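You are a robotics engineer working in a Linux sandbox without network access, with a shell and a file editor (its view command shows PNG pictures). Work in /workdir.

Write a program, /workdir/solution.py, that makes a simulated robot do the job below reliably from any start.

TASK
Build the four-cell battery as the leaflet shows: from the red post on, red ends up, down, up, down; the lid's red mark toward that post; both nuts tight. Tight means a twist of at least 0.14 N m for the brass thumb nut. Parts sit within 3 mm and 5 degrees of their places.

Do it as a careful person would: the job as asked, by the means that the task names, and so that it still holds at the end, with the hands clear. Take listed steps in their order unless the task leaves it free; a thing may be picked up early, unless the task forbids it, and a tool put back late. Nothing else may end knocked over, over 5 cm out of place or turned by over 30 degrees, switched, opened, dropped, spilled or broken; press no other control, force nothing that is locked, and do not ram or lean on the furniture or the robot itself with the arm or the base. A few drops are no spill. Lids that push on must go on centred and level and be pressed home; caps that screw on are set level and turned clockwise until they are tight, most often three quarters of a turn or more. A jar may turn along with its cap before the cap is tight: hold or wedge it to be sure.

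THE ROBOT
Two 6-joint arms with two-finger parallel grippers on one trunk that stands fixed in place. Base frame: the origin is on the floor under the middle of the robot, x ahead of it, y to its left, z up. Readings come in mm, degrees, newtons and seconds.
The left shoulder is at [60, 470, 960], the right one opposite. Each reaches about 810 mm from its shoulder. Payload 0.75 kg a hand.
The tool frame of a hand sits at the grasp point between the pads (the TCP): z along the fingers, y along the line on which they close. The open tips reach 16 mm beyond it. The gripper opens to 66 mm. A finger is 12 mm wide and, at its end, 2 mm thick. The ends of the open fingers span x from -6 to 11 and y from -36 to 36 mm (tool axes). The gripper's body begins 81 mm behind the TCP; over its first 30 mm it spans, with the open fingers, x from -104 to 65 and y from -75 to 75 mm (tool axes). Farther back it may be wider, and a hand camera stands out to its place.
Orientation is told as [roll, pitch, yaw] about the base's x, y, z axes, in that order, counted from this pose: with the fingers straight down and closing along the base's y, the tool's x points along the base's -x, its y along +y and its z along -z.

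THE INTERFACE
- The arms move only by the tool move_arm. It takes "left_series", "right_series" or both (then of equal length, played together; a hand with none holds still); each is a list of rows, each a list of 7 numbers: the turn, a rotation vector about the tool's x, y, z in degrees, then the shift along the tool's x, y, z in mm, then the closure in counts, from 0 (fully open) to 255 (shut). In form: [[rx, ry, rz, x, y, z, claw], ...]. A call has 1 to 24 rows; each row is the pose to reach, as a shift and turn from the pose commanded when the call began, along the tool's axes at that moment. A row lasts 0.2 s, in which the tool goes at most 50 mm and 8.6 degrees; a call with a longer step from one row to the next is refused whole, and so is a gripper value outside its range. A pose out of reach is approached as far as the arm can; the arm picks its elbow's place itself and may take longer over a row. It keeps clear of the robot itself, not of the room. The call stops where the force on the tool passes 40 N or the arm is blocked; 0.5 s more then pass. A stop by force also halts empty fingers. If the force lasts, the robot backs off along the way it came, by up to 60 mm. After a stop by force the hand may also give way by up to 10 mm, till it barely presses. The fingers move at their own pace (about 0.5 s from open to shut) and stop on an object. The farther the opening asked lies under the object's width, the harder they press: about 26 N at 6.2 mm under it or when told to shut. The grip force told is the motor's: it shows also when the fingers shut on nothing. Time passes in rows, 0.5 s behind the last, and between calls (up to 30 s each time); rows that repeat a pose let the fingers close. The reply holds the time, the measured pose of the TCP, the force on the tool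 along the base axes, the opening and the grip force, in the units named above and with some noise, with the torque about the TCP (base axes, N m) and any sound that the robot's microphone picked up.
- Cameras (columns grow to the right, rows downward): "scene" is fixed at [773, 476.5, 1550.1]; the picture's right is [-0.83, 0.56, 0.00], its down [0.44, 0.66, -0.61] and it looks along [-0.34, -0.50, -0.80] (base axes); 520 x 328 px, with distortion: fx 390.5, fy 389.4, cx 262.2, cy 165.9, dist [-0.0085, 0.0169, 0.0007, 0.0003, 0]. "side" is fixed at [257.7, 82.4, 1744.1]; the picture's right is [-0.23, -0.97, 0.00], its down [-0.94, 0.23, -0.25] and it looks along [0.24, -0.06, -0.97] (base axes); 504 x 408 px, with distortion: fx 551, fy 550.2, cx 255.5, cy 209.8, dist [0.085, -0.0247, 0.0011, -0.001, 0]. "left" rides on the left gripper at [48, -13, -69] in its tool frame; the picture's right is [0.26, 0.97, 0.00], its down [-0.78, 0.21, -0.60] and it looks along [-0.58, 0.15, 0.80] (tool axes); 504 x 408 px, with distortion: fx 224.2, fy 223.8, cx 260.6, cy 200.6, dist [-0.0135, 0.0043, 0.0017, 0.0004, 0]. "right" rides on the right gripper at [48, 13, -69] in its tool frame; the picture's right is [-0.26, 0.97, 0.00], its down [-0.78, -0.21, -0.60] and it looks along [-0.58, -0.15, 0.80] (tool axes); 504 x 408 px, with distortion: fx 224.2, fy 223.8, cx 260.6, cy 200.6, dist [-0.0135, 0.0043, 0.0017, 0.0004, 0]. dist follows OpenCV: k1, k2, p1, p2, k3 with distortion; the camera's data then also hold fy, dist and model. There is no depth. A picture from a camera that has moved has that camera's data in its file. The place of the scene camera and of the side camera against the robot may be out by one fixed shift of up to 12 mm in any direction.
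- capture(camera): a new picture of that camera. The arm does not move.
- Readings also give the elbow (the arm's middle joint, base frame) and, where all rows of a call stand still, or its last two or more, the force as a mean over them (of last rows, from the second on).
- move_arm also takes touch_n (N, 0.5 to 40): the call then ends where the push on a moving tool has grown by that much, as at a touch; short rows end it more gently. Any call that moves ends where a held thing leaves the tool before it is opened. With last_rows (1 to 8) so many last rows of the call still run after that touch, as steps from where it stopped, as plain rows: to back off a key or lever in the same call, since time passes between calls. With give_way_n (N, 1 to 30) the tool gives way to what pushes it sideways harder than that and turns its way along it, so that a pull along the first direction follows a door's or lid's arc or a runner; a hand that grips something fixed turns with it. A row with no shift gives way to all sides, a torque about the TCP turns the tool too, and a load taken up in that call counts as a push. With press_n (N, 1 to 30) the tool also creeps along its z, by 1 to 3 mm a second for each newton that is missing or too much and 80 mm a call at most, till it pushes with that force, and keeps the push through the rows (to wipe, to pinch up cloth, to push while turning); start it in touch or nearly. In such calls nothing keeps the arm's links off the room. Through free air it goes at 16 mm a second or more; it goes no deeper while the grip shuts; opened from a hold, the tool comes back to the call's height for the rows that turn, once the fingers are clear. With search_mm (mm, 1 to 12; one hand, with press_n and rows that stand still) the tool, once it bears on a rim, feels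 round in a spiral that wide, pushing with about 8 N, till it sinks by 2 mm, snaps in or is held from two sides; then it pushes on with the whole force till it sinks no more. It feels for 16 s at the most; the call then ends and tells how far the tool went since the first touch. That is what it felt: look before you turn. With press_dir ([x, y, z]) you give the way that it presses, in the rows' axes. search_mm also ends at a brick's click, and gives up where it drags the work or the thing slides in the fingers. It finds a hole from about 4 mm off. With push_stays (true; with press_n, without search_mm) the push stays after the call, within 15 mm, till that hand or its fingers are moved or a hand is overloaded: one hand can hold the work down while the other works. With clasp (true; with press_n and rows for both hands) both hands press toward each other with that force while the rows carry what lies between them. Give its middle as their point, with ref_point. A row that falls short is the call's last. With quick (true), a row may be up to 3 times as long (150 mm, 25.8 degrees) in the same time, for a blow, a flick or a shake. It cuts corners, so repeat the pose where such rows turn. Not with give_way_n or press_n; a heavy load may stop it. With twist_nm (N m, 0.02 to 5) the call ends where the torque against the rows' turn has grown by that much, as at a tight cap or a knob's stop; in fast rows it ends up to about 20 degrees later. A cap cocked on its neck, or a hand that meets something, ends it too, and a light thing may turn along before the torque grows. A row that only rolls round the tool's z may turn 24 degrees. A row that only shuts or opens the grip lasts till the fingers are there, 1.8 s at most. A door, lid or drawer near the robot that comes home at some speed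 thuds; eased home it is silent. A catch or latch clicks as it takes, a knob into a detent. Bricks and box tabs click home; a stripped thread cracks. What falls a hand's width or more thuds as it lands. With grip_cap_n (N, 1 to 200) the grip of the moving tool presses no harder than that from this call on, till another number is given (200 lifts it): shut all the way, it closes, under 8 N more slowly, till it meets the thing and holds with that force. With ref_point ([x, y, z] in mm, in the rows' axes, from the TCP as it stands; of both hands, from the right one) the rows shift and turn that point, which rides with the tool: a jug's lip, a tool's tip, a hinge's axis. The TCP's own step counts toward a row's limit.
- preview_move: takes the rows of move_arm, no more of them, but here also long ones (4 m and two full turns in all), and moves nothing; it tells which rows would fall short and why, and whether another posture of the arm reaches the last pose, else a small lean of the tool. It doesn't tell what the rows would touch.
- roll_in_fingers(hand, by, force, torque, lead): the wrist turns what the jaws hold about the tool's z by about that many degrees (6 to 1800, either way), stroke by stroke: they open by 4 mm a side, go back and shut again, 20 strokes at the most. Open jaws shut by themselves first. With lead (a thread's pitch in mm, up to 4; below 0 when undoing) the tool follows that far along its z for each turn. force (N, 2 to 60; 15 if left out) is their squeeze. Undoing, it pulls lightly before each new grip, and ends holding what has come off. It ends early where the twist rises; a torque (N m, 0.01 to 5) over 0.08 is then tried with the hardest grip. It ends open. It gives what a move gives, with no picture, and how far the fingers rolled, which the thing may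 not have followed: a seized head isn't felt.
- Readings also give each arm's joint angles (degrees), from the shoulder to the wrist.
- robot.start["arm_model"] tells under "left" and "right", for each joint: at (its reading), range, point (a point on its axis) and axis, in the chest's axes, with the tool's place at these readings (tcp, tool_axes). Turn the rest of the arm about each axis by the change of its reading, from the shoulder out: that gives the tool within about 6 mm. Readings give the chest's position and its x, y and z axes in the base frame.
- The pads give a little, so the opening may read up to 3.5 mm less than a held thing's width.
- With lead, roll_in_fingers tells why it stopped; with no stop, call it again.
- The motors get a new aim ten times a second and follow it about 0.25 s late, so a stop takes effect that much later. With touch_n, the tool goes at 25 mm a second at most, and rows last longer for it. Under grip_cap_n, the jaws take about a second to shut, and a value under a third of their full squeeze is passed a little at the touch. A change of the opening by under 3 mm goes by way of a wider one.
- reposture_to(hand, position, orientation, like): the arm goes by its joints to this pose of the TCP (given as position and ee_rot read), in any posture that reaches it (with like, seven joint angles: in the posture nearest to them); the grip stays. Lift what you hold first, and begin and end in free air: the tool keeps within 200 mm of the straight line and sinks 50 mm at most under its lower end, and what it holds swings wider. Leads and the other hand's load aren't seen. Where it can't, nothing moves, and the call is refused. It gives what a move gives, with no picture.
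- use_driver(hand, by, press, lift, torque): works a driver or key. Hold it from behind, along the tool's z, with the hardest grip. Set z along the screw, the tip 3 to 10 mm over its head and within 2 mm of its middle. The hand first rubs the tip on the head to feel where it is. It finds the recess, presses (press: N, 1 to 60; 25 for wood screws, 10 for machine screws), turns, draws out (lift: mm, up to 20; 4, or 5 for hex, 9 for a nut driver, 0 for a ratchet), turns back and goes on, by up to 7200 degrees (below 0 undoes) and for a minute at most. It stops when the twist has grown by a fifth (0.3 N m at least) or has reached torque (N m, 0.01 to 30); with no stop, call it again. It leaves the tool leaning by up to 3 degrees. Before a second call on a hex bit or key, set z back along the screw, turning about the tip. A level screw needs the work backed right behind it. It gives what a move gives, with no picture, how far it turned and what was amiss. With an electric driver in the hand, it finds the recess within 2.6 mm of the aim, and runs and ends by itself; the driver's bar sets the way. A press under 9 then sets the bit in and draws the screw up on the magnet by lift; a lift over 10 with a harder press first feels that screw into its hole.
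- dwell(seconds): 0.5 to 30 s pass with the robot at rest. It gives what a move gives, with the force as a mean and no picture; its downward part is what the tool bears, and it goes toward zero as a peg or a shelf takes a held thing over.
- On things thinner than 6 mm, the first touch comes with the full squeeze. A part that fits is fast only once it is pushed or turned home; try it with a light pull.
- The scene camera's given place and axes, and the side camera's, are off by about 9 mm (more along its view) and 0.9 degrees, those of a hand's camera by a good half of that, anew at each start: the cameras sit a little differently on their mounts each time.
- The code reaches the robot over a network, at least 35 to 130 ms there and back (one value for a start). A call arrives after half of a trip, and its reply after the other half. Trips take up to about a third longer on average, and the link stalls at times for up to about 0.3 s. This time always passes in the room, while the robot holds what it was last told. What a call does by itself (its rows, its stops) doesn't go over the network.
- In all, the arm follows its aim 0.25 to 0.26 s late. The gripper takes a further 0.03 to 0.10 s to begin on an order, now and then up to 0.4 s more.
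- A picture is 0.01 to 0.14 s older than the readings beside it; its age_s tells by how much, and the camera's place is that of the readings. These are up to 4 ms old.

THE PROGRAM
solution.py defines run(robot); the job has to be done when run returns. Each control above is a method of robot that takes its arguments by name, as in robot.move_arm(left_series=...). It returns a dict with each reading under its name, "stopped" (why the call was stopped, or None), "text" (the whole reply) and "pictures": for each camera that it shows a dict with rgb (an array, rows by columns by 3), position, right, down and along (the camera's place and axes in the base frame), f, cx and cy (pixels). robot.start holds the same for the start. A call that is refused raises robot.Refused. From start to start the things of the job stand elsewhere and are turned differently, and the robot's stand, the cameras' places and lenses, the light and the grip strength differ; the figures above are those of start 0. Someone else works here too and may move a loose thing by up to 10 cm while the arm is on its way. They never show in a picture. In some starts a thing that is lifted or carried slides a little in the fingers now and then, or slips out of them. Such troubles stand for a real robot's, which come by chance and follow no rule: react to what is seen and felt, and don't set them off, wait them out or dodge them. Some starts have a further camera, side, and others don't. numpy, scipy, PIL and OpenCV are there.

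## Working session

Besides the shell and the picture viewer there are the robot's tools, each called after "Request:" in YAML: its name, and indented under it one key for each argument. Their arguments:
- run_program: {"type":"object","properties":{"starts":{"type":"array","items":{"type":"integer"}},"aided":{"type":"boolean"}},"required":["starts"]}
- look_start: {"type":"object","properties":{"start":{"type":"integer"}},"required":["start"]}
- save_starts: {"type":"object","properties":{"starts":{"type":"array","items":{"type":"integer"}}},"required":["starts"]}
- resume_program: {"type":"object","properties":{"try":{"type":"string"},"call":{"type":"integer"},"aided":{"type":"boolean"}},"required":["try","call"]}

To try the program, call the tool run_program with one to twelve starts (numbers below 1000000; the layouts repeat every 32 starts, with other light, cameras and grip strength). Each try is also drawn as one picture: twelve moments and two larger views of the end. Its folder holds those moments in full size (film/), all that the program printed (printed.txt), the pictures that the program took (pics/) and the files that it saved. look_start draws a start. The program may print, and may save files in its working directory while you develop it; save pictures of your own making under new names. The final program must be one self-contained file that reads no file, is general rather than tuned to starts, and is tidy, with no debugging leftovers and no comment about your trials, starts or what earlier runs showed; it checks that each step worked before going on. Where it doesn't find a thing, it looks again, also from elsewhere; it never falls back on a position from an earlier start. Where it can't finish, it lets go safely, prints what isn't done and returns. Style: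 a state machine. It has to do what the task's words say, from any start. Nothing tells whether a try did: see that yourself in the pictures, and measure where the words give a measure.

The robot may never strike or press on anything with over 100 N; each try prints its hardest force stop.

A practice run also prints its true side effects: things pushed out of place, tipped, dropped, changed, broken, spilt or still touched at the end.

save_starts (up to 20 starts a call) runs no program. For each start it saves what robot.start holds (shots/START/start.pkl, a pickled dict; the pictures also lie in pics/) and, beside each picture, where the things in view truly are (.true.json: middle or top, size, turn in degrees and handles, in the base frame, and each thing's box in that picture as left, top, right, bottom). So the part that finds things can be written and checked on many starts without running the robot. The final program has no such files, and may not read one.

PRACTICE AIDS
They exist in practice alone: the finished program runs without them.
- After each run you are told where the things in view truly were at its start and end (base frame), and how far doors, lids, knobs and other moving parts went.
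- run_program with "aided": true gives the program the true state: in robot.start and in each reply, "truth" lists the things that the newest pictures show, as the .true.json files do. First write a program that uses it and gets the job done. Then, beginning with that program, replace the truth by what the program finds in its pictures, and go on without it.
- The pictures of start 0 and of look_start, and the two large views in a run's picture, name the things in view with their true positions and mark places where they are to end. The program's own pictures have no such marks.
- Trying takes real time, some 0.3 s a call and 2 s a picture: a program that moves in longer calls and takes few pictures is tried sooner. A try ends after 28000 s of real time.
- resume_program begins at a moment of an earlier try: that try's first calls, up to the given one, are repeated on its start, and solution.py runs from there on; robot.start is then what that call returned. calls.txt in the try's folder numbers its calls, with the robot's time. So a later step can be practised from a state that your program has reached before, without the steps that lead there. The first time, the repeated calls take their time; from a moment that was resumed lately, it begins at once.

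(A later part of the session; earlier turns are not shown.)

```bash
cd /workdir; cat src/e_arm.py src/f_plan.py
```

```text
# ----------------------------------------------------------------------------
# The arms. Their readings are off by joint offsets, and their cameras by a
# shift on the mount; both are learnt from the pictures, with the bench's place.
# ----------------------------------------------------------------------------
SIDES = ("left", "right")
SHOULDERS = dict(left=np.array([60.0, 470.0, 960.0]), right=np.array([60.0, -470.0, 960.0]))
UPPER_ARM, FOREARM, WRIST = np.array([59.55, 0.0, 300.0]), 300.0, 199.7
JOINT_LOW = np.array([-150.0, -80.0, 22.0, -165.0, 12.0, -168.0])
JOINT_HIGH = np.array([150.0, 68.3, 165.0, 165.0, 120.0, 168.0])
JOINT_EASE = np.array([20.0, 20.0, 20.0, 40.0, 15.0, 30.0])
JOINT_SPARE = np.array([10.0, 1.3, 4.0, 5.0, 5.0, 4.0])
JOINT_STIFFNESS = np.array([50.0, 250.0, 220.0, 10.0, 37.0, 10.0])
JOINT_LAG = np.array([[-0.17, -0.2, -0.35, -0.35, -0.45, -0.2], [0.17, 0.25, 0.5, 0.1, 0.0, 0.25]])
SHOULDER_LAG_AT_STRETCH = -1.6
JOINT_LAG_DOUBT = np.array([0.04, 0.2, 0.25, 0.15, 0.2, 0.15])
FULL_OPENING = 66.0


class Trouble(Exception):
    """A step did not work out."""


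def forward(side, q):
    """The tool's pose in the base frame for joint angles, or for a stack of them."""
    q = np.moveaxis(np.asarray(q, float), -1, 0)
    upper = about(2, q[0]) @ about(1, q[1])
    fore = upper @ about(1, q[2])
    R = fore @ about(2, q[3]) @ about(1, q[4]) @ about(2, q[5])
    return pose(SHOULDERS[side] + upper @ UPPER_ARM + FOREARM * fore[..., 2] + WRIST * R[..., 2], R)


def inverse(side, T):
    """The joint angles for a pose, or a stack of them; the arm stretches toward what is too far."""
    R = T[..., :3, :3]
    x, y, z = np.moveaxis(T[..., :3, 3] - WRIST * R[..., 2] - SHOULDERS[side], -1, 0)
    upper, crank = norm(UPPER_ARM), np.arctan2(UPPER_ARM[0], UPPER_ARM[2])
    bend = np.arccos(np.clip((x * x + y * y + z * z - upper ** 2 - FOREARM ** 2) / (2 * upper * FOREARM), -1, 1))
    rise = np.arctan2(np.hypot(x, y), z) - np.arctan2(FOREARM * np.sin(bend), upper + FOREARM * np.cos(bend))
    q = np.degrees([np.arctan2(y, x), rise - crank, bend + crank])
    M = about(1, -q[1] - q[2]) @ about(2, -q[0]) @ R
    wrist = [np.arctan2(M[..., 1, 2], M[..., 0, 2]), np.arccos(np.clip(M[..., 2, 2], -1, 1)),
             np.arctan2(M[..., 2, 1], -M[..., 2, 0])]
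    return np.moveaxis(np.concatenate([q, np.degrees(wrist)]), 0, -1)


def strain(q):
    """How awkward a posture is: it grows toward the joints' limits and is endless beyond."""
    room = np.minimum(q - JOINT_LOW, JOINT_HIGH - q) / JOINT_EASE
    cost = (np.maximum(1 - room, 0) ** 2).sum(-1) + 0.3 * (np.abs(q[..., [3, 5]]) / 180).sum(-1)
    return np.where((room >= 0).all(-1), cost, np.inf)


class Calibration:
    """A Kalman filter of the bench's pose and of each arm's offsets, camera mount and play."""

    BENCH = slice(0, 4)
    OFFSETS = dict(left=slice(4, 10), right=slice(22, 28))
    MOUNT = dict(left=slice(10, 16), right=slice(28, 34))
    PLAY = dict(left=slice(16, 22), right=slice(34, 40))

    def __init__(self):
        arm = (0.8, 1.0, 1.2, 2.5, 2.5, 2.5, 3.5, 3.5, 3.5, 0.35, 0.35, 0.35, 0.7, 0.7, 0.7, 0.25, 0.25, 0.25)
        self.prior = spread(15, 15, 10, 2, *arm, *arm)
        self.state, self.covariance = np.zeros(40), self.prior.copy()

    def bench(self, state=None):
        x, y, z, yaw = (self.state if state is None else state)[self.BENCH]
        return pose((x, y, z), about(2, yaw))

    def tool(self, side, q, state=None):
        """The tool's true pose in the bench frame at these readings."""
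        state = self.state if state is None else state
        play = state[self.PLAY[side]]
        return (inv(self.bench(state)) @ forward(side, q + state[self.OFFSETS[side]])
                @ pose(play[:3], rot(play[3:])))

    def mount(self, side, state=None):
        error = (self.state if state is None else state)[self.MOUNT[side]]
        return motion(error, MOUNTS[side][:3, 3]) @ MOUNTS[side]

    def joints(self, side, T):
        """The readings at which the tool truly has this pose in the bench frame."""
        play = self.state[self.PLAY[side]]
        T = self.bench() @ T @ inv(pose(play[:3], rot(play[3:])))
        return inverse(side, T) - self.state[self.OFFSETS[side]]

    def camera(self, side, q, state=None):
        return self.tool(side, q, state) @ self.mount(side, state)

    def forget_play(self, side):
        play = self.PLAY[side]
        self.state[play] = self.covariance[play] = self.covariance[:, play] = 0
        self.covariance[play, play] = self.prior[play, play]

    def observe(self, view, camera, targets, others, pivot, least=0.4):
        """Learn from a picture of targets in whose frame the camera has the pose camera(state)."""
        view.T = camera(self.state)
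        at = pose(pivot)
        H = np.array([difference(at, view.T @ inv(camera(self.state + step)) @ at)
                      for step in np.eye(len(self.state)) * 0.01]).T / 0.01
        expected = H @ self.covariance @ H.T + np.eye(6) * 1e-4
        fit = view.fit(targets, others, pivot, expected)
        if fit.share > least and fit.count > 20:
            gain = self.covariance @ H.T @ inv(expected)
            self.state = self.state + gain @ difference(at, fit.move @ at)
            self.covariance = self.covariance - gain @ (expected - fit.covariance) @ gain.T
            view.T = camera(self.state)
        view.covariance = H @ self.covariance @ H.T
        return fit


class Arm:
    """One arm, moved in the bench frame.

    A joint trails its command by one lag when it turns down and by another when it turns up.
    The commands lead by these lags, which a Kalman filter follows through the free moves.
    """

    def __init__(self, robot, side, calibration, readings):
        self.robot, self.side, self.calibration, self.readings = robot, side, calibration, readings
        self.trim, self.trim_covariance = np.zeros((2, 6)), spread(*JOINT_LAG_DOUBT, *JOINT_LAG_DOUBT)
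        self.aim, self.claw = self.q, 0

    @property
    def q(self):
        turned = Rotation.from_euler("xyz", self.readings[self.side + "_ee_rot"], degrees=True).as_matrix()
        return inverse(self.side, pose(self.readings[self.side + "_position"], turned @ DOWN))

    @property
    def opening(self):
        return self.readings[self.side + "_opening"]

    @property
    def T(self):
        return self.tool(self.q)

    @property
    def outward(self):
        """The level direction from the shoulder to the hand."""
        return unit((self.T[:3, 3] - apply(inv(self.calibration.bench()), SHOULDERS[self.side])) * (1, 1, 0))

    def tool(self, q):
        return self.calibration.tool(self.side, q)

    def joints(self, T):
        return self.calibration.joints(self.side, T)

    def hand(self):
        return hand_body(self.side, round(2 * self.opening) / 2)

    def lags(self, q):
        stretch = norm((forward(self.side, q) @ (0, 0, -WRIST, 1))[:2] - SHOULDERS[self.side][:2]) / 590
        down, up = JOINT_LAG + self.trim
        down[1] += SHOULDER_LAG_AT_STRETCH * stretch ** 1.5
        overlap = np.maximum(down + 0.1 - up, 0) / 2
        return down - overlap, up + overlap

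    def levers(self, point):
        """How each joint, for a degree, shifts and turns a point that rides with the tool."""
        q, T = self.q, self.T
        return np.array([difference(pose(point), self.tool(q + step) @ inv(T) @ pose(point))
                         for step in np.eye(6) * 0.01]).T / 0.01

    def learn_lags(self, miss, share, travelled):
        drift = np.kron([[1.0, 0.8], [0.8, 1.0]], spread(*JOINT_LAG_DOUBT))
        self.trim_covariance += drift * min(0.01 + travelled / 40, 1.0)
        driven = (share == 0) | (share == 1)
        H = np.hstack([np.diag(share == 0), np.diag(share == 1)]).astype(float)[driven]
        spreading = inv(self.levers(self.T[:3, 3]))[driven]
        scatter = spreading @ spread(0.45, 0.45, 0.45, 0.12, 0.12, 0.12) @ spreading.T + 0.04 ** 2 * H @ H.T
        gain = self.trim_covariance @ H.T @ inv(H @ self.trim_covariance @ H.T + scatter)
        self.trim = np.clip(self.trim + (gain @ np.clip(miss, -1.2, 1.2)[driven]).reshape(2, 6), -1.5, 1.5)
        self.trim_covariance -= gain @ H @ self.trim_covariance

    def send(self, aims, **options):
        """Command these joint angles, one row each."""
        rows, last = [], self.aim
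        for aim in np.clip(aims, JOINT_LOW - JOINT_SPARE, JOINT_HIGH + JOINT_SPARE):
            step = difference(forward(self.side, last), forward(self.side, aim))
            count = int(max(norm(step[:3]) / 46, norm(step[3:]) / 7.8)) + 1
            rows += [last + (aim - last) * (k + 1) / count for k in range(count)]
            last = aim
        for first in range(0, len(rows), 24):
            steps = inv(forward(self.side, self.aim)) @ forward(self.side, rows[first:first + 24])
            series = [[*map(float, rotvec(T[:3, :3])), *map(float, T[:3, 3]), self.claw] for T in steps]
            self.readings.update(self.robot.move_arm(**{self.side + "_series": series}, **options))
            self.aim = rows[first:first + 24][-1]
            if self.readings["stopped"]:
                self.aim = self.q + np.mean(self.lags(self.q), axis=0)
                raise Trouble(f"the {self.side} arm was stopped: {self.readings['stopped']}")

    def give(self, point, force):
        """How far each joint's command must lead to push with this force at a point by the tool."""
        return np.degrees(np.degrees(force @ self.levers(point)[:3] / 1000) / JOINT_STIFFNESS)

    def follow(self, path, free=True, push=0.0):
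        """Run through joint angles, one a row; after a free move the shoulder is eased, lest it creep."""
        start = q = self.q
        down, up = self.lags(q)
        share, aims = np.clip((self.aim - q - push - down) / (up - down), 0, 1), []
        for before, q in zip([start, *path], path):
            down, up = self.lags(q)
            share = np.clip(share + (q - before) / 0.04, 0, 1)
            aims.append(q + down + share * (up - down) + push)
        eased = np.where(np.arange(6) == 1, q + (down + up) / 2, aims[-1])
        self.send(aims + ([aims[-1]] * 2 + [eased] if free else [aims[-1]]))
        if free:
            self.learn_lags(q - self.q, share, np.abs(q - start).max())

    def line(self, T, pace):
        """Joint angles along the straight way to a pose, in steps of about pace."""
        start = self.T
        step = difference(start, T)
        count = int(max(norm(step[:3]), 3 * norm(step[3:])) / pace) + 1
        path = self.joints(np.array([blend(start, T, (k + 1) / count) for k in range(count)]))
        if (np.clip(path, JOINT_LOW - JOINT_SPARE, JOINT_HIGH + JOINT_SPARE) != path).any():
            raise Trouble(f"the {self.side} arm does not reach")
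        return path

    def glide(self, T, pace=5.0, within=np.inf):
        """Go straight to a pose through free air, and correct until it is that close."""
        for _ in range(5):
            self.follow(self.line(T, pace))
            miss = difference(self.T, T)
            if norm(miss * (1, 1, 0.5, 0.7, 0.7, 0.7)) < within:
                return
        if norm(miss) > 4:
            raise Trouble(f"the {self.side} arm is held up")

    def open_to(self, opening, **options):
        claw = int(round(255 * (1 - np.clip(opening / FULL_OPENING, 0, 1))))
        if claw != self.claw or options:
            self.claw = claw
            self.send([self.aim] * 2, **options)


# ----------------------------------------------------------------------------
# Planning: how to hold a part, where two hands meet, and the ways between.
# ----------------------------------------------------------------------------
BACK_OFF = 45.0
TAKE_GAP, LEAVE_GAP = 12.0, 7.0
WAY_MARGIN = 16.0


def backed(tool, distance=BACK_OFF):
    return tool @ pose(-distance * Z)


def raised(T, height):
    return pose(height * Z) @ T


def crowding(gap, least):
    """The cost of passing this close to something."""
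    return 3.0 * np.exp(-(gap - least) / 1.5) if gap > least else np.inf


class Site:
    """A pose of a part at which a hand is to take it or leave it, with what stands about."""

    def __init__(self, kind, T, obstacles, gap, rise, least):
        self.kind, self.T, self.rise, self.least = kind, T, rise, least
        self.opening = kind.width + gap
        self.obstacles, self.itself = Cluster(obstacles), Cluster([kind.body.at(T)])

    def strains(self, arm, grips):
        """For each grip and each like turn of the part: the tool's pose and the arm's strain."""
        tools = self.T @ self.kind.turns @ grips[:, None]
        stations = (tools, raised(tools, self.rise), backed(tools))
        return tools, np.max([strain(arm.joints(T)) for T in stations], axis=0)

    def cost(self, arm, tool):
        hand = hand_cluster(arm.side, self.opening)
        cost = crowding(hand.clearance(tool, self.obstacles, 8), self.least)
        if cost < np.inf and hand.clearance(tool, self.itself, 2) > 1:
            others = (backed(tool, 15), backed(tool, 30), backed(tool), raised(tool, self.rise / 2))
            gap = min([hand.clearance(T, self.obstacles, 8) for T in others]
                      + [hand_cluster(arm.side, self.kind.width).clearance(tool, self.obstacles, 8)])
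            return max(cost, crowding(gap, self.least))
        return np.inf

    def best(self, arm, grip, bound=np.inf):
        """The cost and the tool's pose of the best way to be here with this grip."""
        tools, strains = (a[0] for a in self.strains(arm, grip[None]))
        best = (np.inf, None)
        for k in np.argsort(strains):
            if strains[k] >= min(best[0], bound):
                break
            cost = strains[k] + self.cost(arm, tools[k])
            if cost < best[0]:
                best = (cost, tools[k])
        return best


def ranked(arm, sites, count):
    """The best unlike grips that suit all the sites, as (cost, grip, the tool's pose at the first site)."""
    def alike(a, b):
        return norm(apply(a, PINCH) - apply(b, PINCH)) + 40 * norm(a[:3, :3] - b[:3, :3]) < 21

    kind = sites[0].kind
    bounds = kind.flaws + sum(site.strains(arm, kind.grips)[1].min(1) for site in sites)
    found = []
    for k in np.argsort(bounds):
        grip, limit = kind.grips[k], found[-1][0] if len(found) == count else 20.0
        if bounds[k] >= limit:
            break
        limit = min([limit] + [option[0] - 0.1 for option in found if alike(option[1], grip)])
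        cost, tools = kind.flaws[k], []
        for site in sites:
            if max(cost, bounds[k]) < limit:
                extra, tool = site.best(arm, grip, limit - cost)
                cost, tools = cost + extra, tools + [tool]
        if len(tools) == len(sites) and cost < limit:
            found = [option for option in found if not alike(option[1], grip)] + [(cost, grip, tools[0])]
            found = sorted(found, key=lambda option: option[0])[:count]
    return found


ATTITUDES = Rotation.random(1500, random_state=1).as_matrix()


def meeting(kind, giver, given, taker, taken, obstacles):
    """Where the giver best holds out a part for the taker: (cost, the giver's pose, the taker's grip)."""
    holding = hand_cluster(giver.side, kind.width + LEAVE_GAP)
    taking = hand_cluster(taker.side, kind.width + TAKE_GAP)
    spots = np.array([(x, y, z) for x in (-50, -90) for y in (-130, 0, 130) for z in (80, 120, 170)], float)
    risks = (spots[:, 2] - 80) / 60 + (-50 - spots[:, 0]) / 30
    parts = pose(spots[:, None], np.broadcast_to(ATTITUDES, (len(spots), *ATTITUDES.shape)))
    costs = risks[:, None] + np.maximum(*(strain(giver.joints(T)) for T in (parts @ given, backed(parts @ given))))
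    parts, costs = parts[costs < 5], costs[costs < 5]
    best = (np.inf, None, None)
    for grip in kind.turns[::4 if kind.round else 1] @ taken:
        ways = [inv(backed(given, a)) @ backed(grip, b) for a, b in ((0, 0), (0, 20), (20, 0))]
        apart = crowding(min(taking.clearance(T, holding, 14) for T in ways) / 2, 2.5)
        if apart == np.inf:
            continue
        totals = apart + costs + np.maximum(*(strain(taker.joints(T)) for T in (parts @ grip, backed(parts @ grip))))
        for k in np.argsort(totals)[:60]:
            if totals[k] >= best[0]:
                break
            tests = [(holding, parts[k] @ given), (taking, parts[k] @ grip), (kind.cluster, parts[k]),
                     (holding, backed(parts[k] @ given)), (taking, backed(parts[k] @ grip))]
            if all(cluster.clearance(T, obstacles, WAY_MARGIN) >= WAY_MARGIN for cluster, T in tests):
                best = (totals[k], parts[k] @ given, grip)
    return best


class Course:
    """The ways to bring a part to a site: in one hand, or passed to the other and perhaps back."""

    PASSING = 3.0

    def __init__(self, arms, leave, obstacles):
        self.arms, self.leave, self.kind, self.obstacles = arms, leave, leave.kind, Cluster(obstacles)
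        self.finals = {arm: ranked(arm, [leave], 6) for arm in arms}

    def onward(self, arm, grip, passes, bound=np.inf):
        """The cost from this grip on, and the next passing as (the giver's pose, the taker's grip)."""
        taker = self.arms[arm is self.arms[0]]
        best = (self.leave.best(arm, grip, bound)[0], None)
        options = [option[:2] for option in self.finals[taker]] if passes else []
        if passes > 1:
            between = np.argsort(self.kind.flaws + np.random.default_rng(0).uniform(0, 3, len(self.kind.flaws)))
            options += [(None, self.kind.grips[k]) for k in between[:24]]
        for rest, taken in options:
            if rest is None and best[0] < np.inf:
                break
            if self.PASSING + (rest or 0) + 1 < min(best[0], bound):
                cost, held_out, taken = meeting(self.kind, arm, grip, taker, taken, self.obstacles)
                if cost < np.inf:
                    cost += self.PASSING + (self.onward(taker, taken, 1)[0] if rest is None else rest)
                    best = min(best, (cost, (held_out, taken)), key=lambda option: option[0])
        return best

    def start(self, take):
        """The arm that best takes the part up and its tool's pose there, or None."""
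        best = (np.inf, None)
        for arm in self.arms:
            for cost, _, tool in ranked(arm, [take, self.leave], 1) if self.finals[arm] else []:
                best = min(best, (cost, (arm, tool)), key=lambda option: option[0])
        least = min([option[0] for options in self.finals.values() for option in options], default=np.inf)
        if least + self.PASSING + 1 < best[0]:
            options = sorted(((option, arm) for arm in self.arms for option in ranked(arm, [take], 10)),
                             key=lambda pair: pair[0][0])
            for passes in (1, 2):
                for (cost, grip, tool), arm in options:
                    if cost + least + passes * self.PASSING + 2 < best[0] and (passes == 1 or best[1] is None):
                        cost += self.onward(arm, grip, passes, best[0] - cost)[0]
                        best = min(best, (cost, (arm, tool)), key=lambda option: option[0])
        return best[1]


def span(arm, a, b):
    """About how far the hand's outer points travel between two postures."""
    step = difference(forward(arm.side, a), forward(arm.side, b))
    return norm(step[:3]) + 2.0 * norm(step[3:]) + 0.5 * np.abs(b - a).max()


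class Router:
    """Ways on which a hand with its load keeps clear of the obstacles, and above whatever lies about."""

    SHIFTS = [(0, 0, 0), (0, 0, 18), (-18, 0, 8), (18, 0, 8), (0, 18, 8), (0, -18, 8), (0, 0, 40), (-25, 0, 30),
              (0, 0, 75), (-35, 0, 75), (-20, 0, 120), (-70, 0, 180)]
    LOWEST = 34.0

    def __init__(self, arm, load, obstacles):
        self.arm, self.load, self.obstacles = arm, Cluster(load), Cluster(obstacles)

    def gap(self, q):
        return self.load.clearance(self.arm.tool(q), self.obstacles, WAY_MARGIN)

    def free(self, q):
        return apply(self.arm.tool(q), self.load.points)[:, 2].min() > self.LOWEST and self.gap(q) > WAY_MARGIN - 1.5

    def moved(self, q, shift):
        return np.clip(self.arm.joints(pose(shift) @ self.arm.tool(q)), JOINT_LOW, JOINT_HIGH) if any(shift) else q

    def between(self, a, b, step):
        return (a + (b - a) * share for share in np.linspace(0, 1, int(span(self.arm, a, b) / step) + 2)[1:])

    def exits(self, q):
        """Free postures, the nearest first, to which the way from q gets no tighter than it is there."""
        room, back = min(self.gap(q), 12.0) - 1.0, -self.arm.tool(q)[:3, 2]
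        for shift in sorted(self.SHIFTS + [25 * back, 60 * back], key=norm):
            out = self.moved(q, shift)
            if self.free(out) and all(self.gap(step) > room for step in self.between(q, out, 10)):
                yield out

    def way(self, start, goal):
        """The postures at the corners of a way."""
        outs, ins = list(self.exits(start)), list(self.exits(goal))
        ways = [[start, a, b, goal] for a in outs for b in ins]
        ways += [[start, a, self.moved((a + b) / 2, shift), b, goal]
                 for a in outs[::4] for b in ins[::4] for shift in self.SHIFTS[-4:] + [(-160, 0, 100)]]
        for way in sorted(ways, key=lambda way: sum(span(self.arm, a, b) for a, b in zip(way, way[1:]))):
            if all(self.free(q) for a, b in zip(way[1:], way[2:-1]) for q in self.between(a, b, 14)):
                return way
        raise Trouble(f"the {self.arm.side} arm has no free way")


def paced(arm, way, pace):
    """Rows along a way: they gather speed, and slow down toward each corner."""
    rows = []
    for a, b in zip(way, way[1:]):
        if a is not b:
            count = int(span(arm, a, b) / pace) + 3
            share = np.arange(1, count + 1) / count
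            rows += list(a + (b - a) * (0.5 * share + 0.25 * (1 - np.cos(np.pi * share)))[:, None])
    return rows


def vantages(arm, target, distance, elevation, azimuth=None):
    """Tool poses from which the hand's camera has the target in the clear, the best first."""
    grid = np.meshgrid(np.arange(0, 360, 15), np.arange(15, 86, 10), np.arange(0, 360, 20), (1.0, 1.25, 1.6))
    around, up, roll, stretch = (a.ravel() for a in grid)
    looking = about(2, around) @ about(1, -90 - up) @ about(2, roll)
    eyes = target - looking[..., 2] * (distance * stretch)[:, None]
    tools = pose(eyes, looking @ about(0, -24)) @ inv(arm.calibration.mount(arm.side))
    q = arm.joints(tools)
    costs = strain(q) + ((up - elevation) / 20) ** 2 + 3 * (stretch - 1) + np.abs(q - arm.q).max(1) / 200
    if azimuth is not None:
        costs += (wrap(around - azimuth) / 35) ** 2
    order = np.argsort(costs)
    return tools[order[np.isfinite(costs[order])]]
```

```bash
cd /workdir; cat src/g_work.py src/i_hands.py; cat dev/y0.py dev/y1.py dev/recorder.py dev/build.py
```

```text
# ----------------------------------------------------------------------------
# The workplace: what is known of it, and the moves and looks that all steps use.
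# ----------------------------------------------------------------------------
class Part:
    """A loose part: it lies at a pose, or an arm holds it with a grip."""

    def __init__(self, kind, T):
        self.kind, self.lying, self.arm, self.grip = kind, T, None, None

    @property
    def T(self):
        return self.arm.T @ inv(self.grip) if self.arm else self.lying

    @T.setter
    def T(self, T):
        self.lying = T
        if self.arm:
            self.grip = inv(T) @ self.arm.T

    @property
    def place(self):
        return self.T[:3, 3]

    @property
    def body(self):
        return self.kind.body.at(self.T)

    def pass_to(self, arm):
        T, self.arm = self.T, arm
        self.T = T

    def like(self, goal):
        """Of the poses that are as good as the goal, the nearest."""
        T = self.T
        if self.kind.round:
            return pose(goal[:3, 3], swing(T[:3, 2], goal[:3, 2]) @ T[:3, :3])
        return min(goal @ self.kind.turns, key=lambda like: norm(difference(like, T)))


class Workplace:
    def __init__(self, robot):
        self.robot, self.calibration, self.readings = robot, Calibration(), dict(robot.start)
        self.arms = [Arm(robot, side, self.calibration, self.readings) for side in SIDES]
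        self.holder, self.parts = HOLDER.at(np.eye(4)), []

    def other(self, arm):
        return self.arms[arm is self.arms[0]]

    def bodies(self, *without):
        """The scenery, the parts and the hands."""
        return ([body for body in SCENERY + [self.holder] if body not in without]
                + [part.body for part in self.parts if part not in without]
                + [arm.hand().at(arm.T) for arm in self.arms if arm not in without])

    def load(self, arm):
        return [part for part in self.parts if part.arm is arm]

    def router(self, arm):
        held = self.load(arm)
        load = [arm.hand()] + [part.kind.body.at(inv(part.grip)) for part in held]
        return Router(arm, load, self.bodies(arm, *held))

    def travel(self, arm, T, short=False):
        """Go to a pose by a free way, or stop short of it where the way gets tight."""
        way = self.router(arm).way(arm.q, np.clip(arm.joints(T), JOINT_LOW, JOINT_HIGH))
        way = way[:-1] if short else way
        arm.follow(paced(arm, way, 40.0 if self.load(arm) else 55.0) or way[-1:])
        if np.abs(way[-1] - arm.q).max() > 4:
            raise Trouble(f"the {arm.side} arm did not get where it should")

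    def park(self, arm):
        outward = np.sign(SHOULDERS[arm.side][1])
        rest = inverse(arm.side, pose((330, 300 * outward, 1010), about(2, -30 * outward) @ DOWN))
        if np.abs(rest - arm.q).max() > 5:
            self.travel(arm, arm.tool(rest))

    def picture(self, camera):
        return View(self.robot.capture(camera=camera)["pictures"][camera])

    def look(self, arm):
        """A picture from this hand, with its camera placed by the holder and the board."""
        view, q, marks = self.picture(arm.side), arm.q, [self.holder, BOARD]
        self.calibration.forget_play(arm.side)
        self.calibration.observe(view, lambda state: self.calibration.camera(arm.side, q, state),
                                 marks, self.bodies(*marks), arm.T[:3, 3])
        return view

    def learn_mount(self, arm, view):
        """Place the camera on its hand by the finger tips that it sees."""
        backdrop = Body([box("table", (-900, 900), (-900, 900), (100, 110))])
        self.calibration.observe(copy.copy(view), lambda state: self.calibration.mount(arm.side, state),
                                 [arm.hand()], [backdrop], PINCH, least=0.25)

    def refit(self, part, view, covariance, least=0.45):
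        """Correct the part's pose from a picture; gives the fit if the picture bears it out."""
        fit = view.fit([part.body], self.bodies(part), part.place, covariance)
        if fit.share > least:
            part.T = fit.move @ part.T
            return fit
        return None

    def refit_holder(self, view):
        """The holder has some play in its frame."""
        play = spread(0.5, 0.5, 0.01, 0.01, 0.01, 0.25)
        fit = view.fit([self.holder], self.bodies(self.holder), np.zeros(3), play, search=False)
        if fit.share > 0.45:
            self.holder.T = fit.move @ self.holder.T

    def measure(self, part, arms):
        """Find the part against the holder in pictures from these hands."""
        covariance, seen = spread(2, 2, 2, 3, 3, 3), False
        for arm in arms:
            view = self.look(arm)
            self.refit_holder(view)
            fit = self.refit(part, view, covariance)
            if fit:
                covariance, seen = fit.covariance + view.covariance + spread(*[0.15] * 6), True
        if not seen:
            raise Trouble(f"the {part.kind.name} is not where it should be")

    def watch(self, arm, points, distance, elevation, azimuth=None, later=()):
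        """Bring the hand's camera to where it sees these points; tells whether there is such a place."""
        points = np.atleast_2d(points)
        bodies, hand = self.bodies(arm) + list(later), arm.hand()
        obstacles, cluster = Cluster(bodies), Cluster([hand])
        lens = View(self.robot.start["pictures"][arm.side])
        best = (0.0, None)
        for rank, tool in enumerate(vantages(arm, points.mean(0), distance, elevation, azimuth)[:400]):
            lens.T = tool @ self.calibration.mount(arm.side)
            uv = lens.project(points)
            depth = lens.trace([hand.at(tool)] + bodies, uv)[0]
            seen = (lens.within(uv, 12) & (depth > norm(points - lens.eye, axis=1) - 14)).mean()
            if seen - rank / 600 > best[0] and cluster.clearance(tool, obstacles, 30) >= 30:
                best = (seen - rank / 600, tool)
            if best[0] > 1 - (rank + 1) / 600:
                break
        if best[1] is not None:
            self.travel(arm, best[1])
        return best[1] is not None


# ----------------------------------------------------------------------------
# Handling: taking a part, passing it on, and setting it into its seat.
# ----------------------------------------------------------------------------
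def close_on(arm, part, **options):
    """Shut the fingers and check that they have the part's width between them."""
    arm.open_to(0, **options)
    if not -3.5 < arm.opening - part.kind.width < 1.5:
        found = arm.opening
        arm.open_to(part.kind.width + TAKE_GAP)
        arm.glide(backed(arm.T))
        raise Trouble(f"the fingers closed to {found} mm, not on the {part.kind.name}")
    part.pass_to(arm)


def approach(work, arm, part, grip, gap=TAKE_GAP):
    """Bring the open fingers round the part, looking at it on the way."""
    arm.open_to(part.kind.width + gap)
    work.travel(arm, backed(part.T @ grip))
    doubt = spread(2, 2, 2, 2, 2, 2) if part.arm else spread(3, 3, 0.7, 1, 1, 2)
    for distance in (22.0, 0.0):
        if not work.refit(part, work.look(arm), doubt):
            raise Trouble(f"the {part.kind.name} is not where it was seen")
        arm.glide(backed(part.T @ grip, distance), within=1.2)
        doubt = doubt / 4


def pick(work, arm, part, tool):
    approach(work, arm, part, inv(part.T) @ tool)
    close_on(arm, part)
    arm.glide(raised(arm.T, 25), within=4)
    work.measure(part, [arm])


def let_go(arm, part, gap):
    """Open the fingers and draw them off the part."""
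    tool = arm.T
    if part.arm is arm:
        part.pass_to(None)
    arm.open_to(part.kind.width + gap)
    arm.glide(tool, within=1.5)
    arm.glide(backed(tool, 20), 4.0)
    arm.glide(backed(tool), 8.0)


def hand_over(work, part, held_out, taken):
    giver, taker = part.arm, work.other(part.arm)
    work.park(taker)
    work.travel(giver, held_out)
    work.measure(part, [giver])
    approach(work, taker, part, taken)
    close_on(taker, part)
    let_go(giver, part, LEAVE_GAP)
    work.park(giver)
    work.measure(part, [taker])


def rub(part, middle, radius):
    """Bear lightly on what the part has caught on, and weave about this pose until it drops in."""
    arm, beat = part.arm, np.arange(1, 17)
    swell = radius * np.minimum(1, np.minimum(beat, 16 - beat) / 2)
    across, along, twist = (swell * np.sin(2 * np.pi * beat / period + radius * 5) for period in (5.6, 9.0, 7.0))
    twist *= 0 if part.kind.round else 0.5
    outward = arm.outward
    tools = [motion(np.r_[a * np.cross(Z, outward) + b * outward, c * Z], middle[:3, 3]) @ middle @ part.grip
             for a, b, c in zip(across, along, twist)]
    arm.follow(arm.joints(np.array(tools)), free=False, push=arm.give(part.place, -(1 + radius / 2) * Z))


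def lower(part, goal, rest):
    """Lower the part to this height over the goal; tells whether it got there."""
    arm, radii = part.arm, [1.0, 1.5, 2.0, 2.5]

    def height():
        return part.place[2] - goal[2, 3]

    for _ in range(10):
        wanted = max(rest + 1.2, height() - 7.0)
        arm.follow(arm.line(raised(goal, wanted) @ part.grip, 1.75), free=False)
        caught = height()
        while caught > wanted + 2.2 and height() > caught - 1.5:
            if not radii:
                return False
            rub(part, raised(goal, caught - 0.5), radii.pop(0))
            if height() <= caught - 1.5:
                goal = pose((part.place - goal[:3, 3]) * (1, 1, 0)) @ goal
        if height() < rest + 3.0:
            return True
    return False


def insert(work, part, seat, leave):
    arm, watcher = part.arm, work.other(part.arm)
    tool = leave.best(arm, part.grip)[1]
    if tool is None:
        raise Trouble(f"the {part.kind.name} cannot be set in as it is held")
    target, entry = tool @ inv(part.grip), seat.catches[0]
    work.park(watcher)
    work.travel(arm, raised(tool, entry + 7), short=True)
    watcher.open_to(FULL_OPENING)
    corners = apply(raised(target, entry), part.kind.body.points[::9])
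    sideways = heading(arm.outward) + 90 * np.sign(arm.outward[1])
    later = [arm.hand().at(raised(tool, height)) for height in (0, entry)] + [arm.hand().at(backed(tool))]
    eyes = [arm, watcher] if work.watch(watcher, corners, 140, 35, sideways, later) else [arm]
    for _ in range(3):
        for above in (6.0, 3.0):
            work.measure(part, eyes)
            goal = work.holder.T @ target
            arm.glide(raised(goal, entry + above) @ part.grip, 4.0, within=above / 3)
        if lower(part, goal, seat.rest):
            return eyes
        arm.glide(raised(arm.T, max(3.0, entry + 4 - part.place[2] + goal[2, 3])), 2.0)
    raise Trouble(f"the {seat.name} does not go in")


def corners(x,y,z=0): return np.array([(a,b,z) for a in np.linspace(*x,3) for b in np.linspace(*y,5)])
def setup(robot):
    W=Workplace(robot);H,W.parts=truth_parts(robot.start);W.calibration.state[:3]=H+[3,-3,2]
    for a in W.arms: W.park(a)
    for a in W.arms:
        s=1 if a.side=='left' else -1
        W.watch(a,corners((-100,60),(0,s*280)),260,65);W.learn_mount(a,W.look(a))
        a.open_to(30);W.learn_mount(a,W.look(a))
        W.watch(a,corners((-22,22),(-78,78)),170,50);W.learn_mount(a,W.look(a))
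        W.park(a)
    W.done=[]
    return W
def fetch(W,seat):
    kind=seat.kind
    part=min([p for p in W.parts if p.kind is kind and p not in W.done],key=lambda p:norm(p.place-seat.T[:3,3]))
    O=W.bodies(part,*W.arms)
    C=Course(W.arms,Site(kind,seat.T,O,LEAVE_GAP,seat.catches[0]+12,1.),O);arm,tool=C.start(Site(kind,part.T,O,TAKE_GAP,25,.3))
    print('==',seat.name,arm.side,lean(tool),'call',len(W.robot.log));W.park(W.other(arm))
    pick(W,arm,part,tool)
    for k in range(3):
        c,nx=C.onward(part.arm,part.grip,2)
        if not nx: break
        print(' HANDOVER',end='');hand_over(W,part,*nx)
    return part,C.leave
def checkpoint(W,name):
    import copy
    d=dict(state=W.calibration.state,cov=W.calibration.covariance,holder=W.holder.T,arms=[(a.trim,a.trim_covariance,a.claw,a.aim) for a in W.arms],
      parts=[(p.kind.name,p.lying,p.arm and p.arm.side,p.grip,p in W.done) for p in W.parts],call=len(W.robot.log)-1,pics={k:{a:b for a,b in p.items() if a!='rgb'} for k,p in W.robot.start['pictures'].items()})
    _pickle.dump(d,open(f'cp_{name}.pkl','wb'));print('checkpoint',name,d['call'])
def restore(robot,d):
    robot.start['pictures']={k:dict(p,rgb=np.zeros((408,504,3),np.uint8)) for k,p in d['pics'].items()}
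    W=Workplace(robot);W.calibration.state,W.calibration.covariance,W.holder.T=d['state'],d['cov'],d['holder'];W.done=[]
    for a,x in zip(W.arms,d['arms']): a.trim,a.trim_covariance,a.claw,a.aim=x
    for n,T,side,grip,done in d['parts']:
        p=Part({k.name:k for k in(CELL,SPACER,LID,NUT)}[n],T);p.arm=side and W.arms[SIDES.index(side)];p.grip=grip;W.parts.append(p)
        if done: W.done.append(p)
    return W
TRACE=[]
def f1(v): return '['+' '.join(f'{x:.1f}' for x in v)+']'
def spy():
    g=globals();f0=Arm.follow;l0=lower
    def follow(self,path,free=True,push=0.):
        f0(self,path,free,push)
        if TRACE:
            part,goal=TRACE;d=difference(goal,part.T);want=self.tool(path[-1])@inv(part.grip)
            print(' ','RUB' if np.any(push) else f'{want[2,3]-goal[2,3]:.1f}',f1(d[:3]),end='')
    def refit(self,part,view,cov,least=.45):
        T=part.T;fit=view.fit([part.body],self.bodies(part),part.place,cov);ok=fit.share>least
        if ok: part.T=fit.move@T
        d=difference(T,part.T);print(f' f{len(self.robot.log)-1}:{fit.share:.2f}/{fit.count}',f'{norm(d[:3]):.1f}mm{norm(d[3:]):.1f}d',end='');return fit if ok else None
    def lower_(part,goal,end):
        TRACE[:]=[part,goal];print('\n  LOWER',f1(difference(goal,part.T)),lean(part.arm.T),part.arm.side,end='')
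        try: return l0(part,goal,end)
        finally: TRACE[:]=[];print()
    Arm.follow=follow;Workplace.refit=refit;g['lower']=lower_
def place(W,seat):
    part,leave=fetch(W,seat);arm=part.arm
    eyes=insert(W,part,seat,leave);let_go(arm,part,LEAVE_GAP);part.T=part.like(W.holder.T@seat.T)
    W.measure(part,eyes);W.done.append(part);print('  SEATED',f1(difference(part.like(W.holder.T@seat.T),part.T)),'holder',f1(difference(np.eye(4),W.holder.T)[[0,1,5]]))
    return part
def main(robot):
    spy();W=setup(robot)
    for seat in SEATS[:6]:
        part=place(W,seat)
        for a in W.arms: W.park(a)
        checkpoint(W,seat.name.replace(' ',''))
import pickle as _pickle, time as _time
np.set_printoptions(precision=2,suppress=True,linewidth=170)
class Recorder:
    def __init__(s,robot):
        s.robot=robot;s.start=robot.start;s.Refused=robot.Refused;s.log=[('start',{},s.strip(robot.start))]
    def strip(s,r):
        r=dict(r);r.pop('text',None)
        if r.get('pictures'): r['pictures']={k:{a:b for a,b in p.items() if a!='rgb'} for k,p in r['pictures'].items()}
        return r
    def __getattr__(s,name):
        def call(**kw):
            r=getattr(s.robot,name)(**kw);s.log.append((name,kw,s.strip(r)));return r
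        return call
    def save(s): _pickle.dump(s.log,open('log.pkl','wb'))
def truth_parts(start):
    T=start['truth'];H=np.array([t for t in T if t['name']=='cell holder'][0]['centre']);H[2]=758.8
    P=[]
    for t in T:
        c=np.array(t['centre'])-H
        if t['name']=='teal cell': P.append(Part(CELL,pose(c,about(0,90))))
        if t['name']=='white spacer': P.append(Part(SPACER,pose(c,about(2,t['yaw']+90)@about(1,-t['tilt']))))
        if t['name']=='grey contact lid': P.append(Part(LID,pose((c[0],c[1],0),about(2,t['yaw']+90))))
        if t['name']=='brass thumb nut': P.append(Part(NUT,pose(c+2*Z)))
    return H,P
def lean(T): return f'{angle(-T[:3,2],Z):.0f}@{heading(-T[:3,2]):.0f}'
def run(robot):
    import traceback
    import sys
    R=Recorder(robot);t=_time.process_time();out=sys.stdout;sys.stdout=open('out.txt','w',buffering=1)
    try: main(R)
    except Exception: print(traceback.format_exc()[-900:]);print(traceback.format_exc()[-200:],file=out)
    finally: sys.stdout=out;R.save();print('calls',len(R.log)-1,'cpu',round(_time.process_time()-t))
import sys,glob
s=''.join(open(f).read() for f in sorted(glob.glob('/workdir/src/*.py'))).rstrip()+'\n'
if len(sys.argv)>1:
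    s+='\n\n'+open('/workdir/dev/recorder.py').read()+''.join(open(f).read() for f in sys.argv[1:])
open('/workdir/solution.py','w').write(s)
```

```bash
cd /workdir; ls runs/019_start9 | head -30; grep -n checkpoint runs/019_start9/out.txt; tail -3 runs/019_start9/calls.txt | cut -c1-200; cat dev/y2.py dev/replay.py dev/see.py dev/lib.py dev/dump.py dev/mont.py dev/p1.py dev/layouts.py
```

```text
calls.txt
cp_cell1.pkl
cp_cell2.pkl
cp_cell3.pkl
cp_cell4.pkl
cp_lid.pkl
cp_spacer.pkl
film
film.png
log.pkl
out.txt
pics
printed.txt
solution.py
5:checkpoint cell1 67
10:checkpoint cell2 106
15:checkpoint cell3 143
20:checkpoint cell4 196
27:checkpoint spacer 259
32:checkpoint lid 297
295 609.4 s move_arm
296 615.1 s move_arm
297 616.3 s move_arm
def main(robot):
    W=Workplace(robot);H,W.parts=truth_parts(robot.start);W.calibration.state[:3]=H
    out={};rng=np.random.default_rng(0)
    for a in W.arms: W.park(a)
    for a in W.arms:
        s=1 if a.side=='left' else -1
        W.travel(a,pose((-20,60*s,150),about(0,-30*s)@about(2,-60*s)@DOWN));q0=a.q;D=[]
        for k in range(45):
            size=(.3,1.,3.)[k%3];q=a.q;sg=np.where(np.abs(q-q0)>1,np.sign(q0-q),rng.choice([-1,1],6));dq=sg*size*np.array([.4,.5,.7,1,1,1])
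            down,up=a.lags(q);edge=np.where(sg>0,up,down);n=(1,2,5)[k%3]
            a.send([q+edge+dq*(i+1)/n for i in range(n)]);A=a.q;aim=a.aim;F=W.readings[a.side+'_force']
            a.send([a.aim]);B=a.q
            a.send([B+(down+up)/2]);C=a.q
            D.append((size,sg,q,aim,A,B,C,a.aim))
        out[a.side]=D
        W.park(a)
    _pickle.dump(out,open('out.pkl','wb'))
from lib import *
class End(BaseException): pass
class Replay:
    class Refused(Exception): pass
    def __init__(s,run,strict=False):
        s.dir=glob.glob(f'/workdir/runs/{run}*')[0];s.log=pickle.load(open(s.dir+'/log.pkl','rb'));s.n=0;s.strict=strict
        s.files={c:sorted(glob.glob(f'{s.dir}/pics/*_{c}.png')) for c in('left','right','scene','side')};s.used={c:0 for c in s.files}
        s.start=s.fill(s.log[0][2])
    def fill(s,r):
        for c,p in (r.get('pictures') or {}).items():
            s.file=s.files[c][s.used[c]];p['rgb']=cv2.imread(s.file)[...,::-1].copy();s.used[c]+=1
        return r
    def __getattr__(s,name):
        def call(**kw):
            s.n+=1
            if s.n>=len(s.log) or s.log[s.n][0]!=name: print('replay ends at',s.n,name);raise End()
            return s.fill(s.log[s.n][2])
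        return call
"""see.py RUN 'scripts' n1 n2 ...: replay a run and draw the part fits at these calls"""
from replay import *
import builtins;pr=builtins.print
for f in ['recorder']+sys.argv[2].split(): exec(open(f'dev/{f}.py').read())
spy=lambda:None;checkpoint=lambda *a:None
want=list(map(int,sys.argv[3:]));old=Workplace.refit;ims=[];labels=[]
def refit(self,part,view,cov,least=.45):
    b0=part.body;f=view.fit([b0],self.bodies(part),part.place,cov);r=old(self,part,view,cov,least)
    if R.n in want:
        b=b0.at(f.move@b0.T);O=self.bodies(part);M=[self.holder,BOARD]
        ims.append(overlay(view,[view.edges([b],O),view.edges(M,self.bodies(*M))],s=2,crop=(view.project(b.place),330,260)));labels.append(f'{R.n} {f.share:.2f}')
    return r
Workplace.refit=refit
R=Replay(sys.argv[1]);R.log=R.log[:max(want)+1];print=lambda *a,**k:None
try: main(R)
except (End,Trouble): pass
mont(ims,'pics/a.png',2,1,labels)
import sys,glob,pickle,json,time,os
sys.path.insert(0,'/workdir/dev')
from mont import mont
for f in sorted(glob.glob('/workdir/src/*.py')):
    exec(compile(open(f).read(),f,'exec'))
np.set_printoptions(precision=2,suppress=True,linewidth=170)
def overlay(view,edges=None,s=2,gamma=.7,crop=None,reach=2.0):
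    im=cv2.resize((255*(view.rgb/255)**gamma).astype(np.uint8)[...,::-1],None,fx=s,fy=s,interpolation=cv2.INTER_CUBIC)
    for e in (edges if isinstance(edges,list) else [edges]):
      if e is not None and len(e):
        o,q=view.match(e,reach)
        for (u,v),oo,qq in zip(e.uv,o,q):
            cv2.circle(im,(int((u+.5)*s*16-8),int((v+.5)*s*16-8)),12 if s>1.2 else 7,(0,255,0) if abs(oo)<1 and qq>.2 else (255,0,255),-1,cv2.LINE_AA,4)
    if crop is not None:
        c,w,h=crop;x0=int(np.clip(c[0]-w/2,0,view.size[0]-w));y0=int(np.clip(c[1]-h/2,0,view.size[1]-h))
        im=im[int(y0*s):int((y0+h)*s),int(x0*s):int((x0+w)*s)]
    return im
def render(view,bodies):
    u,v=np.meshgrid(np.arange(view.size[0]),np.arange(view.size[1]))
    d,c,o=view.trace(bodies,np.c_[u.ravel(),v.ravel()].astype(float))
    return c.reshape(view.size[1],view.size[0],3).astype(np.uint8)[...,::-1].copy()
def oldpics(run):
    return [e for e in pickle.load(open(f'/workdir/runs/{run}/log.pkl','rb')) if e['kind']=='pic']
def rpy(r): return Rotation.from_euler('xyz',r,degrees=True).as_matrix()@DOWN
def loadpic(f):
    p=json.load(open(f[:-4]+'.json'));p['rgb']=cv2.imread(f)[...,::-1].copy();return p
def runpics(run,cam):
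    return [loadpic(f) for f in sorted(glob.glob(f'/workdir/runs/{run}/pics/*_{cam}.png'))]
from lib import *
L=pickle.load(open(glob.glob(f'runs/{sys.argv[1]}*')[0]+'/log.pkl','rb'))
for n in range(int(sys.argv[2]),min(len(L),int(sys.argv[3]))):
    name,kw,r=L[n]
    if name!='move_arm': print(n,name,kw);continue
    h='left' if 'left_series' in kw else 'right';rows=np.array(kw[h+'_series'])
    print(n,h[0],len(rows),'t',r['time'],'last',rows[-1].round(1).tolist(),'P',r[h+'_position'],'F',r[h+'_force'],'op',r[h+'_opening'],r[h+'_gripper_force'],r['stopped'] or '')
import cv2,sys,numpy as np
def mont(files,out,cols=3,scale=1.0,labels=None):
    ims=[cv2.imread(f) if isinstance(f,str) else f for f in files]
    ims=[cv2.resize(i,None,fx=scale,fy=scale,interpolation=cv2.INTER_CUBIC) for i in ims]
    h=max(i.shape[0] for i in ims);w=max(i.shape[1] for i in ims)
    rows=(len(ims)+cols-1)//cols
    M=np.zeros((rows*h,cols*w,3),np.uint8)
    for k,i in enumerate(ims):
        r,c=divmod(k,cols)
        M[r*h:r*h+i.shape[0],c*w:c*w+i.shape[1]]=i
        l=labels[k] if labels else (files[k][-24:] if isinstance(files[k],str) else str(k))
        cv2.putText(M,l,(c*w+3,r*h+14),0,0.45,(0,255,255),1)
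    cv2.imwrite(out,M)
if __name__=='__main__':
    mont(sys.argv[4:],sys.argv[1],int(sys.argv[2]),float(sys.argv[3]))
from layouts import *
for s in map(int,sys.argv[1:]):
    H,P=layout(s);W=Workplace(Fake(s));W.calibration.state[:3]=H;W.parts=[Part(k,T) for k,T in P];done=[];print('start',s,H,end=' ')
    for seat in SEATS:
        t=time.time();kind=seat.kind
        part=min([p for p in W.parts if p.kind is kind and p not in done],key=lambda p:norm(p.place-seat.T[:3,3]))
        O=W.bodies(part,*W.arms)
        C=Course(W.arms,Site(kind,seat.T,O,LEAVE_GAP,seat.catches[0]+8,1.),O);r=C.start(Site(kind,part.T,O,TAKE_GAP,25,.3))
        out='NONE'
        if r:
            arm,tool=r;grip=inv(part.T)@tool;out=arm.side[0]+lean(tool)
            for k in range(3):
                c,nx=C.onward(arm,grip,2)
                if not nx: break
                arm=W.other(arm);grip=nx[1];out+='>'+arm.side[0]
            out+=f' {c:.1f} '+(lean(C.leave.best(arm,grip)[1]) if c<99 else 'NONE')
        print(f'| {kind.name[0]} {out} {time.time()-t:.0f}s',end=' ',flush=True);part.T=seat.T;done.append(part)
    print()
from lib import *
def things(s):
    seen={}
    for f in glob.glob(f'/workdir/shots/{s%32}/pics/*.true.json'):
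        for t in json.load(open(f))['things']: seen[(t['name'],tuple(t['centre']))]=t
    return [seen[k] for k in sorted(seen)]
def layout(s):
    T=things(s);H=np.array([t for t in T if t['name']=='cell holder'][0]['centre']);H[2]=758.8
    P=[]
    for t in T:
        c=np.array(t['centre'])-H
        if t['name']=='teal cell': P.append((CELL,pose(c,about(0,90))))
        if t['name']=='white spacer': P.append((SPACER,pose(c,about(2,t['yaw']+90)@about(1,-t['tilt']))))
        if t['name']=='grey contact lid': P.append((LID,pose((c[0],c[1],0),about(2,t['yaw']+90))))
        if t['name']=='brass thumb nut':
            R=about(1,-t['tilt']) if t['tilt']<80 else about(2,t['yaw'])@about(1,-t['tilt'])
            P.append((NUT,pose(c+2*R[:,2],R)))
    return H,P
class Fake:
    def __init__(s,k): s.start=pickle.load(open(f'/workdir/shots/{k}/start.pkl','rb'))
def arms(s,H):
    cal=Calibration();cal.state[:3]=H;return cal,[Arm(Fake(s),h,cal) for h in SIDES]
def lean(T): return f'{angle(-T[:3,2],Z):.0f}@{heading(-T[:3,2]):.0f}'
```

```bash
cd /workdir; cut -c1-400 runs/019_start6/out.txt | tail -22; echo ------; cut -c1-400 runs/019_start1/out.txt | tail -22
```

```text
checkpoint cell2 95
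== cell 3 left 30@-90 call 96
 f99:0.66/47 0.4mm0.0d f102:0.67/44 0.1mm0.1d f107:0.82/55 0.6mm0.2d f111:0.93/62 0.9mm0.6d f112:0.69/66 0.9mm0.4d f114:0.80/47 1.1mm0.6d f115:0.68/62 1.4mm0.2d
  LOWER [-0.1 -0.3 15.6 0.1 0.1 -0.0] 59@90 left  8.6 [0.1 -0.3 9.7]  2.7 [-0.4 0.1 3.2]  1.2 [-0.8 -0.0 1.7]
 f126:0.90/38 0.8mm1.7d f127:0.74/55 1.2mm1.2d  SEATED [-0.6 0.0 -0.1 -1.1 0.8 -0.0] holder [-0.6 0.5 -0.0]
checkpoint cell3 130
== cell 4 left 5@-90 call 131
 f133:0.60/72 0.7mm0.6d f137:0.59/72 0.3mm0.1d f142:0.68/77 1.3mm2.7d HANDOVER f145:0.81/89 1.9mm4.6d f148:0.89/86 2.0mm2.6d f151:0.81/88 0.3mm0.6d f162:0.71/100 1.5mm1.3d f167:0.68/100 1.1mm0.6d f168:0.64/47 1.3mm0.7d f170:0.51/35 0.6mm0.4d f171:0.58/43 1.4mm1.5dTraceback (most recent call last):
  File "solution.py", line 1336, in run
    try: main(R)
         ~~~~^^^
  File "solution.py", line 1402, in main
    part=place(W,seat)
  File "solution.py", line 1396, in place
    eyes=insert(W,part,seat,leave);let_go(arm,part,LEAVE_GAP);part.T=part.like(W.holder.T@seat.T)
  File "solution.py", line 1300, in insert
    arm.glide(raised(goal, entry + above) @ part.grip, 4.0, within=above / 3)
    ~~~~~~~~~^^^^^^^^^^^^^^^^^^^^^^^^^^^^^^^^^^^^^^^^^^^^^^^^^^^^^^^^^^^^^^^^
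  File "solution.py", line 813, in glide
    raise Trouble(f"the {self.side} arm is held up")
<run_path>.Trouble: the right arm is held up

------
 f96:0.00/0 0.0mm0.0d f97:0.72/51 0.5mm0.8d  SEATED [-0.4 -0.2 0.3 -0.1 -0.8 -0.0] holder [-0.5 0.2 0.1]
checkpoint cell2 101
== cell 3 left 5@-90 call 102
 f104:0.72/75 1.0mm0.4d f106:0.73/100 0.4mm0.1d f110:0.68/93 0.7mm0.3d HANDOVER f112:0.45/53 0.0mm0.0dTraceback (most recent call last):
  File "solution.py", line 1336, in run
    try: main(R)
         ~~~~^^^
  File "solution.py", line 1402, in main
    part=place(W,seat)
  File "solution.py", line 1395, in place
    part,leave=fetch(W,seat);arm=part.arm
               ~~~~~^^^^^^^^
  File "solution.py", line 1361, in fetch
    print(' HANDOVER',end='');hand_over(W,part,*nx)
                              ~~~~~~~~~^^^^^^^^^^^^
  File "solution.py", line 1241, in hand_over
    work.measure(part, [giver])
    ~~~~~~~~~~~~^^^^^^^^^^^^^^^
  File "solution.py", line 1170, in measure
    raise Trouble(f"the {part.kind.name} is not where it should be")
<run_path>.Trouble: the cell is not where it should be
```

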